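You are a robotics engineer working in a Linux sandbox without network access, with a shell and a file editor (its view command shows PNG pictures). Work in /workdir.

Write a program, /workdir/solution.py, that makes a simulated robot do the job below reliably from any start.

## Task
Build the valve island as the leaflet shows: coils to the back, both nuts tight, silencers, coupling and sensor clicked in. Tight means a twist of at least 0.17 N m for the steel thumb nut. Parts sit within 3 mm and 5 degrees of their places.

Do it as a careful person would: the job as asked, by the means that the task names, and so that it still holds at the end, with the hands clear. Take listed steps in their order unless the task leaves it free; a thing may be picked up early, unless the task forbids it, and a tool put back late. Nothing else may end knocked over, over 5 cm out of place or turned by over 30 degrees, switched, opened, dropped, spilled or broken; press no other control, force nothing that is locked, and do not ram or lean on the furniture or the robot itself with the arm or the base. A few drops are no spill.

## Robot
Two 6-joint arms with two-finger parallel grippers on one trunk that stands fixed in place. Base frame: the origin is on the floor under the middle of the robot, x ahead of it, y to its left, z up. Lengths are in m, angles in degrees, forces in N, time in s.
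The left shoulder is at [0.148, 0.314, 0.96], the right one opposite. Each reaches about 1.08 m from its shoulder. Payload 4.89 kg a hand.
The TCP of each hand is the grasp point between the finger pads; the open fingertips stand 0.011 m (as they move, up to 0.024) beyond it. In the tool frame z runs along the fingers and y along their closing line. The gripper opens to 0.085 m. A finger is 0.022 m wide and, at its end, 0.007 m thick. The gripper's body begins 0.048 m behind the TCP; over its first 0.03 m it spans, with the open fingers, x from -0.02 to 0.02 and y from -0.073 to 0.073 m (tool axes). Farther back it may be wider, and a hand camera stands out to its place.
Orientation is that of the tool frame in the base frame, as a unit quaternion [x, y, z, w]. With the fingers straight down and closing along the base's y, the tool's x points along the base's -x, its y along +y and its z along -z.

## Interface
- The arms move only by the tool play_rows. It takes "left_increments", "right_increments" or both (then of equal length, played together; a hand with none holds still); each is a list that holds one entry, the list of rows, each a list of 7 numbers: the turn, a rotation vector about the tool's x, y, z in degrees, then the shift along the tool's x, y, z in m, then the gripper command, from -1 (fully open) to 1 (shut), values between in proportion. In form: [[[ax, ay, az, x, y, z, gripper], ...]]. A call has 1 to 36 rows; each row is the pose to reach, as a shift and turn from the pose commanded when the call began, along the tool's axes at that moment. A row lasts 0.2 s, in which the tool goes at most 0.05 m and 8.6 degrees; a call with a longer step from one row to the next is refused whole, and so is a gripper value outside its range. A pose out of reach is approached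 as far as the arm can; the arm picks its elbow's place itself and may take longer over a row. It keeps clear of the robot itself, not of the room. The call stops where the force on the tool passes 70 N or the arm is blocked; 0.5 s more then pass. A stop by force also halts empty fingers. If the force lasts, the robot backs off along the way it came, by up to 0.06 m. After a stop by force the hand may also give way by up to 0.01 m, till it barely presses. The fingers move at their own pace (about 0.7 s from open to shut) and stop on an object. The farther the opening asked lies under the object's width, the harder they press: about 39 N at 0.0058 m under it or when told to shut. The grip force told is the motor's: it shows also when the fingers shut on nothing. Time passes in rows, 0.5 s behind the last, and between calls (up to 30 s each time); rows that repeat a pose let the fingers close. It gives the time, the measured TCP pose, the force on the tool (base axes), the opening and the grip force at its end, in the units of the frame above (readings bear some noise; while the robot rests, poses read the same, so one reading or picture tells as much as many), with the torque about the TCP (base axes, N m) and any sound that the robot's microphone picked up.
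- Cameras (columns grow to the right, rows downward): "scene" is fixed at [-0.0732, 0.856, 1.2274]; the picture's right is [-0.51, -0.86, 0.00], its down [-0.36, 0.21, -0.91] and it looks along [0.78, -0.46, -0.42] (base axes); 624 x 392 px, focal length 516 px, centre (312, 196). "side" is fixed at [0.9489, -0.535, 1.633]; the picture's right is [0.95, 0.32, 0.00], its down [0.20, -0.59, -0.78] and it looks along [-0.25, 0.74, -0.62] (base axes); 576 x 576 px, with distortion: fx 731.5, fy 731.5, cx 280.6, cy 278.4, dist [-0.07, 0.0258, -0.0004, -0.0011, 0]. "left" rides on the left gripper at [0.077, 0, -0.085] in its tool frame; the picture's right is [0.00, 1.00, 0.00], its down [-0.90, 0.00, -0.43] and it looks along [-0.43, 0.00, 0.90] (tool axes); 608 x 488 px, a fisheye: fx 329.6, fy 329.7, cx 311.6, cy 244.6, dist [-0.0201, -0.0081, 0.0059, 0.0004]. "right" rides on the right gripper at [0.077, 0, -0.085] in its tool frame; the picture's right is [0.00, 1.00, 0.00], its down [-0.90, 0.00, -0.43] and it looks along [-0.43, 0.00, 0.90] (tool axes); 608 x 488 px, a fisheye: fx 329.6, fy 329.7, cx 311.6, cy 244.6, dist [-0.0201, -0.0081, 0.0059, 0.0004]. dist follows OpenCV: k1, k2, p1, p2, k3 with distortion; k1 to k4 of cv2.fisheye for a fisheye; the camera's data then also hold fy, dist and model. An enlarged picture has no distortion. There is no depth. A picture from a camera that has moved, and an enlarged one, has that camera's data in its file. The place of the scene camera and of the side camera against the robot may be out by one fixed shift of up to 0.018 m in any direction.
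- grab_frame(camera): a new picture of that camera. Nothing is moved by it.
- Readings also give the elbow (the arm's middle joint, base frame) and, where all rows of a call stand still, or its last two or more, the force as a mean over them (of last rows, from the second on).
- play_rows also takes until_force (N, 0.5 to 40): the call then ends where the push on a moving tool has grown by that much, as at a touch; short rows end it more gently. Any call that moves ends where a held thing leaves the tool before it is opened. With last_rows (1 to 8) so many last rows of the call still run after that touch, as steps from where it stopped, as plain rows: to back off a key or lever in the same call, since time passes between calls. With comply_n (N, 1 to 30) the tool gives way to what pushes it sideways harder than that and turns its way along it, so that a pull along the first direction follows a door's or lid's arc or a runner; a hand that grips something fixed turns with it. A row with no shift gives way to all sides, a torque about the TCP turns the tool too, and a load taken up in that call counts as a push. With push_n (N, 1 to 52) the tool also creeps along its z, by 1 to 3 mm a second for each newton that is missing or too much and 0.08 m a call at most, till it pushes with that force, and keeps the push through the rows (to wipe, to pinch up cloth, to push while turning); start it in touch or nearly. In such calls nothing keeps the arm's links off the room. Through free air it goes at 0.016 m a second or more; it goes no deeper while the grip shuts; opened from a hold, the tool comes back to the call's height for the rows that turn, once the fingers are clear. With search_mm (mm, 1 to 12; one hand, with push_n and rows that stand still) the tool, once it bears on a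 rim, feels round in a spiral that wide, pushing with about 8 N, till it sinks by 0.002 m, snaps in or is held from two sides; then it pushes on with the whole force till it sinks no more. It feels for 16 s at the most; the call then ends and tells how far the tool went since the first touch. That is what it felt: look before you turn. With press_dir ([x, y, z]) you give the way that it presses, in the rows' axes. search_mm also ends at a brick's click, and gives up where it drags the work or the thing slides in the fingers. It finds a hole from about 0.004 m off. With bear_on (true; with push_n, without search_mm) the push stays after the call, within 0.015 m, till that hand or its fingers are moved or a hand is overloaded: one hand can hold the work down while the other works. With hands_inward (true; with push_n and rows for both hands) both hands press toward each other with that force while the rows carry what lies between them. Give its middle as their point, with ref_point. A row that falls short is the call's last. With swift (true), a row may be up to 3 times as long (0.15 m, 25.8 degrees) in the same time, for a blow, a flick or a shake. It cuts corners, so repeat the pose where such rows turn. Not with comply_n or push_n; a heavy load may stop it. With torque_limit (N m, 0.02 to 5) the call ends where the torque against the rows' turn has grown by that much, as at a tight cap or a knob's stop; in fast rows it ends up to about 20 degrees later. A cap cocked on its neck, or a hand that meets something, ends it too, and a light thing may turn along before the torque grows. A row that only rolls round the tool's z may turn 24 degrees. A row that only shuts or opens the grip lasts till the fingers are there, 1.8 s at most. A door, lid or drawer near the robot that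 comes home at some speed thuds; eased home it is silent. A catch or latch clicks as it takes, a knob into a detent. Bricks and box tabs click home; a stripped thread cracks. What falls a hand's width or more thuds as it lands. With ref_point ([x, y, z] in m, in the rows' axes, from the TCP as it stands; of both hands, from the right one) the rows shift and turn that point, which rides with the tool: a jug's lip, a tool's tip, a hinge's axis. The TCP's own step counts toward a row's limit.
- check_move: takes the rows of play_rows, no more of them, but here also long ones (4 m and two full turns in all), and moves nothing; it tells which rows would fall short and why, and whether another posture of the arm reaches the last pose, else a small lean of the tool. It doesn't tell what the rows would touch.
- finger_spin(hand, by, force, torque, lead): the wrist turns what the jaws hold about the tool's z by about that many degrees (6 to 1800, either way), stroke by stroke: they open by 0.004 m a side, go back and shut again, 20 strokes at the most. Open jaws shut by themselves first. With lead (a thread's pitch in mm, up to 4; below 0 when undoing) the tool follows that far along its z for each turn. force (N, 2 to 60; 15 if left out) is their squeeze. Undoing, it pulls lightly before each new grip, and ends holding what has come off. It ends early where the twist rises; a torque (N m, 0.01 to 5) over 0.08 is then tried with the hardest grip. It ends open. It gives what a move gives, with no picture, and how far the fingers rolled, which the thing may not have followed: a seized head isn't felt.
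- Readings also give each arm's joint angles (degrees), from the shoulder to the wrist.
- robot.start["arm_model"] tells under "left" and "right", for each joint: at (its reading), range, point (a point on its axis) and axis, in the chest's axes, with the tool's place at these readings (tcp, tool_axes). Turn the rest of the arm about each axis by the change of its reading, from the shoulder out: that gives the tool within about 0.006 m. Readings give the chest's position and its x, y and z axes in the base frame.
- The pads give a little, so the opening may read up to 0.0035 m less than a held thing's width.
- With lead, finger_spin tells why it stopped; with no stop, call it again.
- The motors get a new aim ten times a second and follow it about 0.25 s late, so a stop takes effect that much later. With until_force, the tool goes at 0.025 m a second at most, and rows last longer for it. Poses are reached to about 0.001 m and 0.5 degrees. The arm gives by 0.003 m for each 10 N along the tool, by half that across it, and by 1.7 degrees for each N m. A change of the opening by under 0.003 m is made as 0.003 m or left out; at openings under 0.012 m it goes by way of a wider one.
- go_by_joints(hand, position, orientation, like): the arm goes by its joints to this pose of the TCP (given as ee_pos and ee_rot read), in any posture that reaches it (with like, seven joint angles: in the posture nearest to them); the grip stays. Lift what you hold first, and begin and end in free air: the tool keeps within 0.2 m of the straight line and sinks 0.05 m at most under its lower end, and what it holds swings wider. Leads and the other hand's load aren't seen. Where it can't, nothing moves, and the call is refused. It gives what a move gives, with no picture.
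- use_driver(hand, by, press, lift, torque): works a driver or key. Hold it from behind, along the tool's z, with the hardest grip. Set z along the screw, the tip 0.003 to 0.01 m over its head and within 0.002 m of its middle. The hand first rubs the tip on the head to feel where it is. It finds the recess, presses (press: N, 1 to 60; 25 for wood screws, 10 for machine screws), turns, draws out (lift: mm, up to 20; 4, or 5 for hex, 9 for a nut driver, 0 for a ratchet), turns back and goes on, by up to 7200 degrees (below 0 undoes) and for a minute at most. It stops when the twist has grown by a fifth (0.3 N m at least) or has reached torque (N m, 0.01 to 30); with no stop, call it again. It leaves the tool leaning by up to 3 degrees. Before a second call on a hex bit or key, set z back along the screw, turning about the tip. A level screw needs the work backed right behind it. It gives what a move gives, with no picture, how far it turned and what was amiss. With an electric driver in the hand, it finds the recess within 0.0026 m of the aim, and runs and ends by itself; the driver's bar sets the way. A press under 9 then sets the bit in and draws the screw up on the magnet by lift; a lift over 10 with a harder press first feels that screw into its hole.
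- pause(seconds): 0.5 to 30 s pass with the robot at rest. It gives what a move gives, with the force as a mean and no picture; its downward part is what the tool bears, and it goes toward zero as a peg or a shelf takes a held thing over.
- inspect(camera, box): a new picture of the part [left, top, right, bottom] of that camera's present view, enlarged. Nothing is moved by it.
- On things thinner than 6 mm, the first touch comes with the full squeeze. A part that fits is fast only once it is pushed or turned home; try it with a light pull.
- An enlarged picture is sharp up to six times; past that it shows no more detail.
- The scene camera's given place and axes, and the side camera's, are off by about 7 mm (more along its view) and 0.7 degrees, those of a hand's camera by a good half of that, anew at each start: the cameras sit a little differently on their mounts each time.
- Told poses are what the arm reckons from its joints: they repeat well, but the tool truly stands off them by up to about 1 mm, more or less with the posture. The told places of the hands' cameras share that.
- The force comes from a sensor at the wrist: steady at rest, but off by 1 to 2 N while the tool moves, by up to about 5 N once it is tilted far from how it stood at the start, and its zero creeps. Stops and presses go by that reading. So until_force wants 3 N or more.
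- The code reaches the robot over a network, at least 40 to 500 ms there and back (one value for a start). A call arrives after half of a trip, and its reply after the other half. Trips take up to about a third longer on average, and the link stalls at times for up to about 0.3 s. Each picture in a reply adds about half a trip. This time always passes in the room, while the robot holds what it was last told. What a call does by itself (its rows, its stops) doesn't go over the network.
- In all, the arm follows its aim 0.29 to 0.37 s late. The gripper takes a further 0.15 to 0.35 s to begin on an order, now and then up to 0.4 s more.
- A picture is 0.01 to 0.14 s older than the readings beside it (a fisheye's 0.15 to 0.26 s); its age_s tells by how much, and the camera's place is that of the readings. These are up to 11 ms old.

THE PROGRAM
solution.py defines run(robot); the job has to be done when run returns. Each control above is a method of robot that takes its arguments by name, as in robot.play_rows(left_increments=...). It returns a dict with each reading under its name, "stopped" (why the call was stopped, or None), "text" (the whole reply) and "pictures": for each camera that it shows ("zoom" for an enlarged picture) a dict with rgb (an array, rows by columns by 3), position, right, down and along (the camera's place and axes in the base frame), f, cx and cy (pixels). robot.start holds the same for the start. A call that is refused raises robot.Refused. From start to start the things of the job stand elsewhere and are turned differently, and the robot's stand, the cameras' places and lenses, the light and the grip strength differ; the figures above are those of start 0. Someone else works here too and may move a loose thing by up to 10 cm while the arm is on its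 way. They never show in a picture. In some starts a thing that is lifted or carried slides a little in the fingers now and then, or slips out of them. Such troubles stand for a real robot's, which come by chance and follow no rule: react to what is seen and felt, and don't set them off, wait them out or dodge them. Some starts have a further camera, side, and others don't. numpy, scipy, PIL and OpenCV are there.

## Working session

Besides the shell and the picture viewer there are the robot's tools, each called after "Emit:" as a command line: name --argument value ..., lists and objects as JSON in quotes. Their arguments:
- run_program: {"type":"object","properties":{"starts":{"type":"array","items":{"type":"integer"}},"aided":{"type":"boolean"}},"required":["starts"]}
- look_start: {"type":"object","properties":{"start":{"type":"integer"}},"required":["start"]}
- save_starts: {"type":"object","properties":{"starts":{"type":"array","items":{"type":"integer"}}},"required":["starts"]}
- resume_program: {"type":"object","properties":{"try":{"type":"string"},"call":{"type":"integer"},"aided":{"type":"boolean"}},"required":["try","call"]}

Start 0 reads:
time_s: 0.0
left_ee_pos: [0.3983, 0.5275, 1.0925]
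left_ee_rot: [0.0, 1.0, 0.0, 0.0]
left_force: [0.0, 0.0, 0.0]
left_ft_torque: [0.0, 0.0, 0.0]
left_opening: 0.0851
left_grip_force: 0.1
left_joint angles: [-39.8, -22.5, 0.0, 115.2, 92.6, 90.0, -39.8]
left_elbow: [-0.0613, 0.3099, 1.353]
right_ee_pos: [0.5607, 0.0016, 1.0118]
right_ee_rot: [0.0, 1.0, 0.0, 0.0]
right_force: [0.0, 0.0, 0.0]
right_ft_torque: [0.0, 0.0, 0.0]
right_opening: 0.0851
right_grip_force: 0.1
right_joint angles: [28.3, 22.3, 0.0, 82.3, 104.6, 90.0, 28.3]
right_elbow: [0.1991, -0.3369, 1.353]
chest position: [0.0001, -0.0, 0.9602]
chest axes: [[1.0, 0.0, 0.0], [0.0, 1.0, 0.0], [0.0, 0.0, 1.0]]
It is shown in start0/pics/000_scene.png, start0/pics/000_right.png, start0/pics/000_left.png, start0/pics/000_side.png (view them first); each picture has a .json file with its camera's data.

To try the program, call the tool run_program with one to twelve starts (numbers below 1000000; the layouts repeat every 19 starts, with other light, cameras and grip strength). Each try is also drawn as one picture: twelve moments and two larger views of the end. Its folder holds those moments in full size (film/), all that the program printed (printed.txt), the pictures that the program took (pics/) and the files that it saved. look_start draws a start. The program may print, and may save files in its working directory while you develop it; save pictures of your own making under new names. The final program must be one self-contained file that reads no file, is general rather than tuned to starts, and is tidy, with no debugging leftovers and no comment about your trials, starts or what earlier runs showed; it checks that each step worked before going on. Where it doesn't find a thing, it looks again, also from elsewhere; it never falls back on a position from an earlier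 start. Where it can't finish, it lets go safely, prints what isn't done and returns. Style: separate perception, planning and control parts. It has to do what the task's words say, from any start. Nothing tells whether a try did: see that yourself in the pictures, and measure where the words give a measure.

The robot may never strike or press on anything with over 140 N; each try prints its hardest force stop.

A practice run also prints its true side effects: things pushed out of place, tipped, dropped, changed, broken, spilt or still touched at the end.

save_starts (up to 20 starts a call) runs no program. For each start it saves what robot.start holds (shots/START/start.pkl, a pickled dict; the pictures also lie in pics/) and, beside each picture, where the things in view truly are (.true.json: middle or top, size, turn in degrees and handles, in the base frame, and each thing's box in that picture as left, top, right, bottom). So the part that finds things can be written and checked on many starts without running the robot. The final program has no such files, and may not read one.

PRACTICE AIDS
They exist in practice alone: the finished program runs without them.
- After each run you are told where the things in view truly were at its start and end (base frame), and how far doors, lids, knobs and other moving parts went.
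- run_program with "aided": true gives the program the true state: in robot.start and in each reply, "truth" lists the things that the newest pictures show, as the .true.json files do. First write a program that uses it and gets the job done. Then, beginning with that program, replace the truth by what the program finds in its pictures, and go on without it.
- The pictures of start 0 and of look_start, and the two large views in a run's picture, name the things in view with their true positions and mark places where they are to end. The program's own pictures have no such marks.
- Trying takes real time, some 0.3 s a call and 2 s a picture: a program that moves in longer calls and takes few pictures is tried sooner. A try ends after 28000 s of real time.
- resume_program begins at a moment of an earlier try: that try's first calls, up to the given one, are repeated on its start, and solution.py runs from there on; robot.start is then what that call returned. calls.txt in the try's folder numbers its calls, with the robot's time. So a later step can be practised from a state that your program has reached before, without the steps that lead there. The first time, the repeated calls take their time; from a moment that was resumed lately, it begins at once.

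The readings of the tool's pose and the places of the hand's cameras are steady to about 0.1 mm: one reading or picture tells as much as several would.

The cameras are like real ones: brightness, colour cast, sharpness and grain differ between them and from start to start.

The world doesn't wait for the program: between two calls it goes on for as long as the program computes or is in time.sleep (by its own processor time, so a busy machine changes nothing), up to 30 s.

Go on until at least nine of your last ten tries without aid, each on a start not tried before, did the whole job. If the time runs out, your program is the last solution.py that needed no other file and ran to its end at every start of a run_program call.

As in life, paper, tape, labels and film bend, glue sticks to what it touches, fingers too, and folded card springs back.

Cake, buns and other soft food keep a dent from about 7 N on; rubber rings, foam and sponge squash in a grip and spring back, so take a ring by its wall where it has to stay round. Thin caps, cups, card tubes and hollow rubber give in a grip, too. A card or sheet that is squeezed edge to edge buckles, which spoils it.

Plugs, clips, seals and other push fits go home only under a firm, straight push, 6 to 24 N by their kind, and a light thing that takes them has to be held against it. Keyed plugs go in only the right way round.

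```bash
cd /workdir && ls -laR . | head -50 && cat start0/pics/*.json | head -200; nproc; free -g; python3 -V
```

```text
.:
total 16
drwxr-xr-x  4 agent agent 4096 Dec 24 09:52 .
drwxr-xr-x 22 root  root  4096 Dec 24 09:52 ..
drwxr-xr-x  2 agent agent 4096 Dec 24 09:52 pics
drwxr-xr-x  3 agent agent 4096 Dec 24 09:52 start0

./pics:
total 8
drwxr-xr-x 2 agent agent 4096 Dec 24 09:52 .
drwxr-xr-x 4 agent agent 4096 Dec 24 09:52 ..

./start0:
total 12
drwxr-xr-x 3 agent agent 4096 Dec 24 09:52 .
drwxr-xr-x 4 agent agent 4096 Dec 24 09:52 ..
drwxr-xr-x 2 agent agent 4096 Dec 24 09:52 pics

./start0/pics:
total 1740
drwxr-xr-x 2 agent agent   4096 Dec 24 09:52 .
drwxr-xr-x 3 agent agent   4096 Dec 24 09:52 ..
-rw-r--r-- 1 agent agent    272 Jan  1  1970 000_left.json
-rw-r--r-- 1 agent agent 422599 Jan  1  1970 000_left.png
-rw-r--r-- 1 agent agent    272 Jan  1  1970 000_right.json
-rw-r--r-- 1 agent agent 394478 Jan  1  1970 000_right.png
-rw-r--r-- 1 agent agent    199 Jan  1  1970 000_scene.json
-rw-r--r-- 1 agent agent 380618 Jan  1  1970 000_scene.png
-rw-r--r-- 1 agent agent    272 Jan  1  1970 000_side.json
-rw-r--r-- 1 agent agent 551243 Jan  1  1970 000_side.png
{"position": [0.3213, 0.5287, 1.1774], "right": [0.0004, 1.0, 0.0011], "down": [0.9029, -0.0008, 0.4299], "along": [0.4299, 0.0008, -0.9029], "f": 329.6, "cx": 311.6, "cy": 244.6, "fy": 329.7, "dist": [-0.0201, -0.0081, 0.0059, 0.0004], "model": "fisheye", "age_s": 0.171}{"position": [0.4844, 0.0014, 1.0967], "right": [0.0008, 1.0, 0.0018], "down": [0.9028, -0.0015, 0.4301], "along": [0.4301, 0.0012, -0.9028], "f": 329.6, "cx": 311.6, "cy": 244.6, "fy": 329.7, "dist": [-0.0201, -0.0081, 0.0059, 0.0004], "model": "fisheye", "age_s": 0.229}{"position": [-0.0732, 0.856, 1.2274], "right": [-0.5109, -0.8597, 0.0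], "down": [-0.3615, 0.2149, -0.9073], "along": [0.7799, -0.4635, -0.4206], "f": 516.0, "cx": 312.0, "cy": 196.0, "age_s": 0.092}{"position": [0.9489, -0.535, 1.633], "right": [0.9483, 0.3173, 0.0], "down": [0.1969, -0.5887, -0.784], "along": [-0.2487, 0.7435, -0.6207], "f": 731.5, "cx": 280.6, "cy": 278.4, "fy": 731.5, "dist": [-0.07, 0.0258, -0.0004, -0.0011, 0], "model": "radial", "age_s": 0.11}2
               total        used        free      shared  buff/cache   available
Mem:               3           0           3           0           0           3
Swap:              0           0           0
Python 3.13.15
```

View /workdir/start0/pics/000_scene.png

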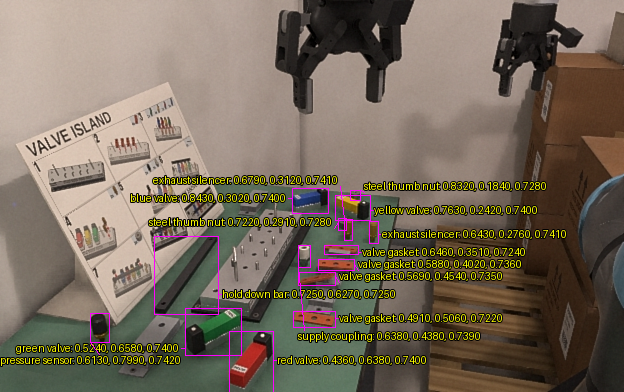

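View /workdir/start0/pics/000_right.png

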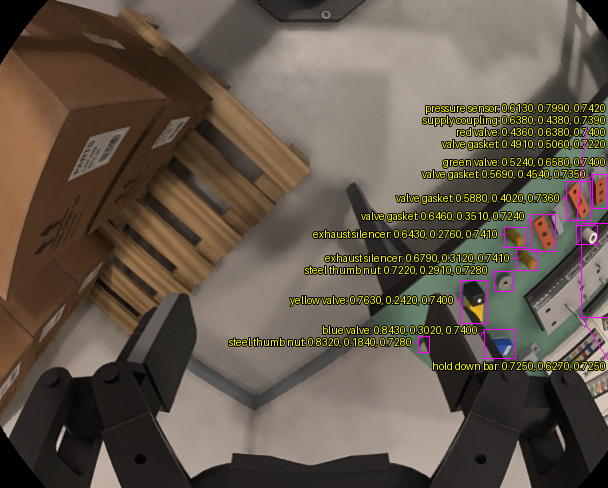

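View /workdir/start0/pics/000_left.png

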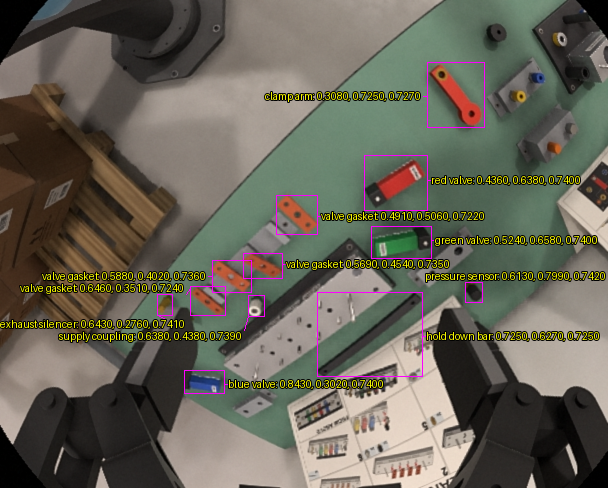

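View /workdir/start0/pics/000_side.png

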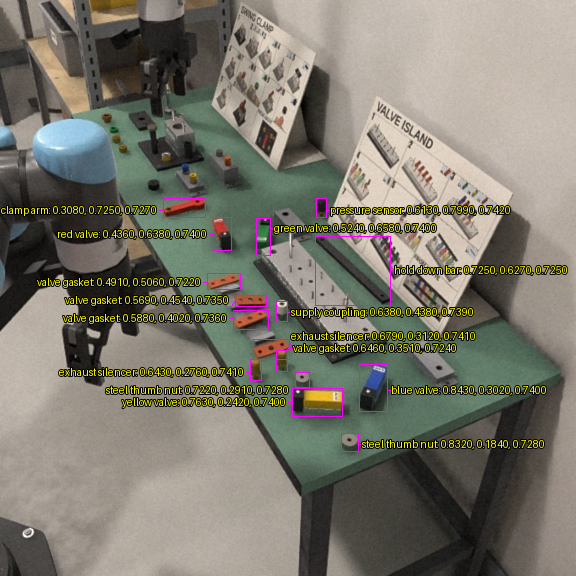

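Emit:
save_starts --starts '[0,1,2,3,4,5,6,7,8,9,10,11,12,13,14,15,16,17,18]'

```text
shots/0: start.pkl, pics/000_scene.true.json, pics/000_right.true.json, pics/000_left.true.json, pics/000_side.true.json
shots/1: start.pkl, pics/000_scene.true.json, pics/000_right.true.json, pics/000_left.true.json, pics/000_side.true.json
shots/2: start.pkl, pics/000_scene.true.json, pics/000_right.true.json, pics/000_left.true.json, pics/000_side.true.json
shots/3: start.pkl, pics/000_scene.true.json, pics/000_right.true.json, pics/000_left.true.json, pics/000_side.true.json
shots/4: start.pkl, pics/000_scene.true.json, pics/000_right.true.json, pics/000_left.true.json, pics/000_side.true.json
shots/5: start.pkl, pics/000_scene.true.json, pics/000_right.true.json, pics/000_left.true.json, pics/000_side.true.json
shots/6: start.pkl, pics/000_scene.true.json, pics/000_right.true.json, pics/000_left.true.json, pics/000_side.true.json
shots/7: start.pkl, pics/000_scene.true.json, pics/000_right.true.json, pics/000_left.true.json, pics/000_side.true.json
shots/8: start.pkl, pics/000_scene.true.json, pics/000_right.true.json, pics/000_left.true.json, pics/000_side.true.json
shots/9: start.pkl, pics/000_scene.true.json, pics/000_right.true.json, pics/000_left.true.json, pics/000_side.true.json
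shots/10: start.pkl, pics/000_scene.true.json, pics/000_right.true.json, pics/000_left.true.json, pics/000_side.true.json
shots/11: start.pkl, pics/000_scene.true.json, pics/000_right.true.json, pics/000_left.true.json, pics/000_side.true.json
shots/12: start.pkl, pics/000_scene.true.json, pics/000_right.true.json, pics/000_left.true.json, pics/000_side.true.json
shots/13: start.pkl, pics/000_scene.true.json, pics/000_right.true.json, pics/000_left.true.json, pics/000_side.true.json
shots/14: start.pkl, pics/000_scene.true.json, pics/000_right.true.json, pics/000_left.true.json, pics/000_side.true.json
shots/15: start.pkl, pics/000_scene.true.json, pics/000_right.true.json, pics/000_left.true.json, pics/000_side.true.json
shots/16: start.pkl, pics/000_scene.true.json, pics/000_right.true.json, pics/000_left.true.json, pics/000_side.true.json
shots/17: start.pkl, pics/000_scene.true.json, pics/000_right.true.json, pics/000_left.true.json, pics/000_side.true.json
shots/18: start.pkl, pics/000_scene.true.json, pics/000_right.true.json, pics/000_left.true.json, pics/000_side.true.json
```

```bash
cd /workdir && ls shots/0 shots/0/pics; cat shots/0/pics/000_side.true.json; echo; cat shots/0/pics/000_left.true.json; python3 -c "
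import pickle
d=pickle.load(open('shots/0/start.pkl','rb'))
for k,v in d.items():
    if k!='pictures': print(k, v)
for c,p in d['pictures'].items():
    print(c,{k:(v if k!='rgb' else v.shape) for k,v in p.items()})
"; pip list 2>/dev/null
```

```text
shots/0:
pics
start.pkl

shots/0/pics:
000_left.json
000_left.png
000_left.true.json
000_right.json
000_right.png
000_right.true.json
000_scene.json
000_scene.png
000_scene.true.json
000_side.json
000_side.png
000_side.true.json
{"time_s": 0.0, "things": [{"name": "valve gasket", "centre": [0.491, 0.506, 0.722], "size": [0.022, 0.062, 0.004], "yaw": -45.0, "tilt": 0, "foot_top_z": [0.72, 0.724], "box": [207, 273, 240, 289]}, {"name": "blue valve", "centre": [0.843, 0.302, 0.74], "size": [0.022, 0.081, 0.04], "yaw": 175.0, "tilt": 0, "foot_top_z": [0.72, 0.76], "box": [359, 364, 387, 411]}, {"name": "valve gasket", "centre": [0.569, 0.454, 0.735], "size": [0.022, 0.062, 0.004], "yaw": -49.0, "tilt": 24, "foot_top_z": [0.72, 0.75], "box": [235, 295, 266, 306]}, {"name": "red valve", "centre": [0.436, 0.638, 0.74], "size": [0.022, 0.081, 0.04], "yaw": -144.0, "tilt": 0, "foot_top_z": [0.72, 0.76], "box": [213, 217, 231, 250]}, {"name": "valve gasket", "centre": [0.588, 0.402, 0.736], "size": [0.022, 0.062, 0.004], "yaw": -40.0, "tilt": 0, "foot_top_z": [0.734, 0.738], "box": [233, 310, 268, 329]}, {"name": "yellow valve", "centre": [0.763, 0.242, 0.74], "size": [0.022, 0.081, 0.04], "yaw": 104.0, "tilt": 0, "foot_top_z": [0.72, 0.76], "box": [292, 388, 342, 416]}, {"name": "valve gasket", "centre": [0.646, 0.351, 0.724], "size": [0.022, 0.062, 0.004], "yaw": -46.0, "tilt": 12, "foot_top_z": [0.72, 0.729], "box": [253, 339, 289, 359]}, {"name": "green valve", "centre": [0.524, 0.658, 0.74], "size": [0.022, 0.081, 0.04], "yaw":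 12.0, "tilt": 0, "foot_top_z": [0.72, 0.76], "box": [256, 218, 270, 255]}, {"name": "hold down bar", "centre": [0.725, 0.627, 0.725], "size": [0.244, 0.018, 0.01], "yaw": -41.0, "tilt": 0, "foot_top_z": [0.72, 0.73], "box": [315, 236, 390, 305]}, {"name": "steel thumb nut", "centre": [0.722, 0.291, 0.728], "size": [0.025, 0.025, 0.016], "yaw": 180.0, "tilt": 0, "foot_top_z": [0.72, 0.736], "box": [295, 372, 309, 387]}, {"name": "steel thumb nut", "centre": [0.832, 0.184, 0.728], "size": [0.025, 0.025, 0.016], "yaw": -105.0, "tilt": 0, "foot_top_z": [0.72, 0.736], "box": [341, 433, 358, 451]}, {"name": "exhaust silencer", "centre": [0.643, 0.276, 0.741], "size": [0.018, 0.016, 0.042], "yaw": 118.0, "tilt": 0, "foot_top_z": [0.72, 0.762], "box": [250, 359, 261, 380]}, {"name": "exhaust silencer", "centre": [0.679, 0.312, 0.741], "size": [0.018, 0.016, 0.042], "yaw": 111.0, "tilt": 0, "foot_top_z": [0.72, 0.762], "box": [276, 350, 287, 371]}, {"name": "supply coupling", "centre": [0.638, 0.438, 0.739], "size": [0.023, 0.02, 0.038], "yaw": 138.0, "tilt": 0, "foot_top_z": [0.72, 0.758], "box": [276, 301, 287, 321]}, {"name": "pressure sensor", "centre": [0.613, 0.799, 0.742], "size": [0.022, 0.021, 0.044], "yaw": -134.0, "tilt": 0, "foot_top_z": [0.72, 0.764], "box": [316, 198, 326, 217]}, {"name": "clamp arm", "centre": [0.308, 0.725, 0.727], "size": [0.032, 0.097, 0.014], "yaw": -45.0, "tilt": 0, "foot_top_z": [0.72, 0.734], "box": [163, 198, 205, 217]}]}
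{"time_s": 0.0, "things": [{"name": "valve gasket", "centre": [0.491, 0.506, 0.722], "size": [0.022, 0.062, 0.004], "yaw": -45.0, "tilt": 0, "foot_top_z": [0.72, 0.724], "box": [276, 195, 317, 234]}, {"name": "blue valve", "centre": [0.843, 0.302, 0.74], "size": [0.022, 0.081, 0.04], "yaw": 175.0, "tilt": 0, "foot_top_z": [0.72, 0.76], "box": [184, 370, 224, 393]}, {"name": "valve gasket", "centre": [0.569, 0.454, 0.735], "size": [0.022, 0.062, 0.004], "yaw": -49.0, "tilt": 24, "foot_top_z": [0.72, 0.75], "box": [243, 253, 282, 278]}, {"name": "red valve", "centre": [0.436, 0.638, 0.74], "size": [0.022, 0.081, 0.04], "yaw": -144.0, "tilt": 0, "foot_top_z": [0.72, 0.76], "box": [364, 155, 427, 210]}, {"name": "valve gasket", "centre": [0.588, 0.402, 0.736], "size": [0.022, 0.062, 0.004], "yaw": -40.0, "tilt": 0, "foot_top_z": [0.734, 0.738], "box": [212, 260, 251, 292]}, {"name": "yellow valve", "centre": [0.763, 0.242, 0.74], "size": [0.022, 0.081, 0.04], "yaw": 104.0, "tilt": 0, "foot_top_z": [0.72, 0.76]}, {"name": "valve gasket", "centre": [0.646, 0.351, 0.724], "size": [0.022, 0.062, 0.004], "yaw": -46.0, "tilt": 12, "foot_top_z": [0.72, 0.729], "box": [190, 286, 225, 315]}, {"name": "green valve", "centre": [0.524, 0.658, 0.74], "size": [0.022, 0.081, 0.04], "yaw": 12.0, "tilt": 0, "foot_top_z": [0.72, 0.76], "box": [371, 226, 431, 258]}, {"name": "hold down bar", "centre": [0.725, 0.627, 0.725], "size": [0.244, 0.018, 0.01], "yaw": -41.0, "tilt": 0, "foot_top_z": [0.72, 0.73], "box": [317, 292, 422, 376]}, {"name": "steel thumb nut", "centre": [0.722, 0.291, 0.728], "size": [0.025, 0.025, 0.016], "yaw": 180.0, "tilt": 0, "foot_top_z": [0.72, 0.736]}, {"name": "steel thumb nut", "centre": [0.832, 0.184, 0.728], "size": [0.025, 0.025, 0.016], "yaw": -105.0, "tilt": 0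, "foot_top_z": [0.72, 0.736]}, {"name": "exhaust silencer", "centre": [0.643, 0.276, 0.741], "size": [0.018, 0.016, 0.042], "yaw": 118.0, "tilt": 0, "foot_top_z": [0.72, 0.762], "box": [157, 294, 172, 315]}, {"name": "exhaust silencer", "centre": [0.679, 0.312, 0.741], "size": [0.018, 0.016, 0.042], "yaw": 111.0, "tilt": 0, "foot_top_z": [0.72, 0.762]}, {"name": "supply coupling", "centre": [0.638, 0.438, 0.739], "size": [0.023, 0.02, 0.038], "yaw": 138.0, "tilt": 0, "foot_top_z": [0.72, 0.758], "box": [248, 295, 264, 316]}, {"name": "pressure sensor", "centre": [0.613, 0.799, 0.742], "size": [0.022, 0.021, 0.044], "yaw": -134.0, "tilt": 0, "foot_top_z": [0.72, 0.764], "box": [465, 282, 482, 302]}, {"name": "clamp arm", "centre": [0.308, 0.725, 0.727], "size": [0.032, 0.097, 0.014], "yaw": -45.0, "tilt": 0, "foot_top_z": [0.72, 0.734], "box": [427, 62, 484, 127]}]}stopped None
text time_s: 0.0
left_ee_pos: [0.3983, 0.5275, 1.0925]
left_ee_rot: [0.0, 1.0, 0.0, 0.0]
left_force: [0.0, 0.0, 0.0]
left_ft_torque: [0.0, 0.0, 0.0]
left_opening: 0.0851
left_grip_force: 0.1
left_joint angles: [-39.8, -22.5, 0.0, 115.2, 92.6, 90.0, -39.8]
left_elbow: [-0.0613, 0.3099, 1.353]
right_ee_pos: [0.5607, 0.0016, 1.0118]
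right_ee_rot: [0.0, 1.0, 0.0, 0.0]
right_force: [0.0, 0.0, 0.0]
right_ft_torque: [0.0, 0.0, 0.0]
right_opening: 0.0851
right_grip_force: 0.1
right_joint angles: [28.3, 22.3, 0.0, 82.3, 104.6, 90.0, 28.3]
right_elbow: [0.1991, -0.3369, 1.353]
chest position: [0.0001, -0.0, 0.9602]
chest axes: [[1.0, 0.0, 0.0], [0.0, 1.0, 0.0], [0.0, 0.0, 1.0]]
time_s 0.0
left_ee_pos [0.3983, 0.5275, 1.0925]
left_ee_rot [0.0, 1.0, 0.0, 0.0]
left_force [0.0, 0.0, 0.0]
left_ft_torque [0.0, 0.0, 0.0]
left_opening 0.0851
left_grip_force 0.1
left_joint angles [-39.8, -22.5, 0.0, 115.2, 92.6, 90.0, -39.8]
left_elbow [-0.0613, 0.3099, 1.353]
right_ee_pos [0.5607, 0.0016, 1.0118]
right_ee_rot [0.0, 1.0, 0.0, 0.0]
right_force [0.0, 0.0, 0.0]
right_ft_torque [0.0, 0.0, 0.0]
right_opening 0.0851
right_grip_force 0.1
right_joint angles [28.3, 22.3, 0.0, 82.3, 104.6, 90.0, 28.3]
right_elbow [0.1991, -0.3369, 1.353]
chest position [0.0001, -0.0, 0.9602]
chest axes [[1.0, 0.0, 0.0], [0.0, 1.0, 0.0], [0.0, 0.0, 1.0]]
arm_model {'left': {'at': [-39.78, -22.51, 0.0, 115.16, 92.63, 90.0, -39.8], 'range': [[-170.0, 170.0], [-95.0, 112.0], [0.0, 0.0], [2.0, 164.0], [-66.0, 273.0], [-170.0, 170.0], [-175.0, 175.0]], 'point': [[0.06, 0.42, 0.0], [0.1483, 0.3139, 0.0], [0.1483, 0.3139, 0.0], [-0.0606, 0.3105, 0.3926], [0.2404, 0.561, 0.3745], [0.3216, 0.4634, 0.3745], [0.3984, 0.5274, 0.2745]], 'axis': [[0.0, 0.0, -1.0], [-0.6398, 0.7685, 0.0], [0.0, 0.0, 0.0], [-0.6398, 0.7685, 0.0], [0.6398, -0.7685, 0.0], [0.7685, 0.6398, -0.0003], [0.0002, 0.0002, 1.0]], 'slides': [False, False, False, False, False, False, False], 'tcp': [0.3984, 0.5274, 0.1324], 'tool_axes': [[-1.0, 0.0004, 0.0002], [0.0004, 1.0, -0.0002], [-0.0002, -0.0002, -1.0]]}, 'right': {'at': [28.3, 22.32, 0.0, 82.34, 104.63, 89.98, 28.34], 'range': [[-170.0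, 170.0], [-95.0, 112.0], [0.0, 0.0], [2.0, 164.0], [-66.0, 273.0], [-170.0, 170.0], [-175.0, 175.0]], 'point': [[0.06, -0.42, 0.0], [-0.0054, -0.2985, 0.0], [-0.0054, -0.2985, 0.0], [0.1988, -0.3373, 0.3932], [0.5327, -0.1575, 0.294], [0.4725, -0.0457, 0.294], [0.5604, 0.0017, 0.194]], 'axis': [[0.0, 0.0, 1.0], [-0.4742, 0.8804, 0.0], [0.0, 0.0, 0.0], [-0.4742, 0.8804, 0.0], [0.4742, -0.8804, 0.0], [-0.8804, -0.4742, 0.0005], [-0.0005, 0.0, -1.0]], 'slides': [False, False, False, False, False, False, False], 'tcp': [0.5604, 0.0017, 0.0519], 'tool_axes': [[-1.0, 0.0006, 0.0005], [0.0006, 1.0, 0.0], [-0.0005, 0.0, -1.0]]}}
scene {'position': array([-0.0732,  0.856 ,  1.2274]), 'right': array([-0.5109, -0.8597,  0.    ]), 'down': array([-0.3615,  0.2149, -0.9073]), 'along': array([ 0.7799, -0.4635, -0.4206]), 'f': 516.0, 'cx': 312.0, 'cy': 196.0, 'age_s': 0.092, 'rgb': (392, 624, 3)}
right {'position': array([0.4844, 0.0014, 1.0967]), 'right': array([8.0e-04, 1.0e+00, 1.8e-03]), 'down': array([ 0.9028, -0.0015,  0.4301]), 'along': array([ 0.4301,  0.0012, -0.9028]), 'f': 329.6, 'cx': 311.6, 'cy': 244.6, 'fy': 329.7, 'dist': array([-0.0201, -0.0081,  0.0059,  0.0004]), 'model': 'fisheye', 'age_s': 0.229, 'rgb': (488, 608, 3)}
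left {'position': array([0.3213, 0.5287, 1.1774]), 'right': array([4.0e-04, 1.0e+00, 1.1e-03]), 'down': array([ 9.029e-01, -8.000e-04,  4.299e-01]), 'along': array([ 4.299e-01,  8.000e-04, -9.029e-01]), 'f': 329.6, 'cx': 311.6, 'cy': 244.6, 'fy': 329.7, 'dist': array([-0.0201, -0.0081,  0.0059,  0.0004]), 'model': 'fisheye', 'age_s': 0.171, 'rgb': (488, 608, 3)}
side {'position': array([ 0.9489, -0.535 ,  1.633 ]), 'right': array([0.9483, 0.3173, 0.    ]), 'down': array([ 0.1969, -0.5887, -0.784 ]), 'along': array([-0.2487,  0.7435, -0.6207]), 'f': 731.5, 'cx': 280.6, 'cy': 278.4, 'fy': 731.5, 'dist': array([-0.07  ,  0.0258, -0.0004, -0.0011,  0.    ]), 'model': 'radial', 'age_s': 0.11, 'rgb': (576, 576, 3)}
```

```bash
cd /workdir && python3 -c "
import cv2,numpy,scipy,PIL; print(cv2.__version__,numpy.__version__,scipy.__version__,PIL.__version__)
import importlib
for m in ['matplotlib','torch','sklearn','skimage','mujoco','numba']:
    try: importlib.import_module(m); print(m,'ok')
    except Exception as e: print(m,'no')
"; which gcc g++ cc clang; mkdir -p tmp; python3 -c "
import cv2,numpy as np,os
for cam,nm in (('scene','a'),('left','b'),('side','c'),('right','d')):
    ims=[]
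    for s in range(20):
        p=f'shots/{s}/pics/000_{cam}.png'
        im=cv2.imread(p) if os.path.exists(p) else np.zeros((300,400,3),np.uint8)
        im=cv2.resize(im,(400,300),interpolation=cv2.INTER_AREA); cv2.putText(im,str(s),(5,25),0,0.8,(0,255,255),2); ims.append(im)
    cv2.imwrite(f'tmp/m_{cam}.png',np.vstack([np.hstack(ims[i*5:i*5+5]) for i in range(4)]))
"
```

```text
4.12.0 2.3.5 1.16.1 12.3.0
matplotlib no
torch no
sklearn no
skimage no
mujoco ok
numba nowhich: no gcc in (/usr/local/sbin:/usr/local/bin:/usr/sbin:/usr/bin:/sbin:/bin)
which: no g++ in (/usr/local/sbin:/usr/local/bin:/usr/sbin:/usr/bin:/sbin:/bin)
which: no cc in (/usr/local/sbin:/usr/local/bin:/usr/sbin:/usr/bin:/sbin:/bin)
which: no clang in (/usr/local/sbin:/usr/local/bin:/usr/sbin:/usr/bin:/sbin:/bin)
```

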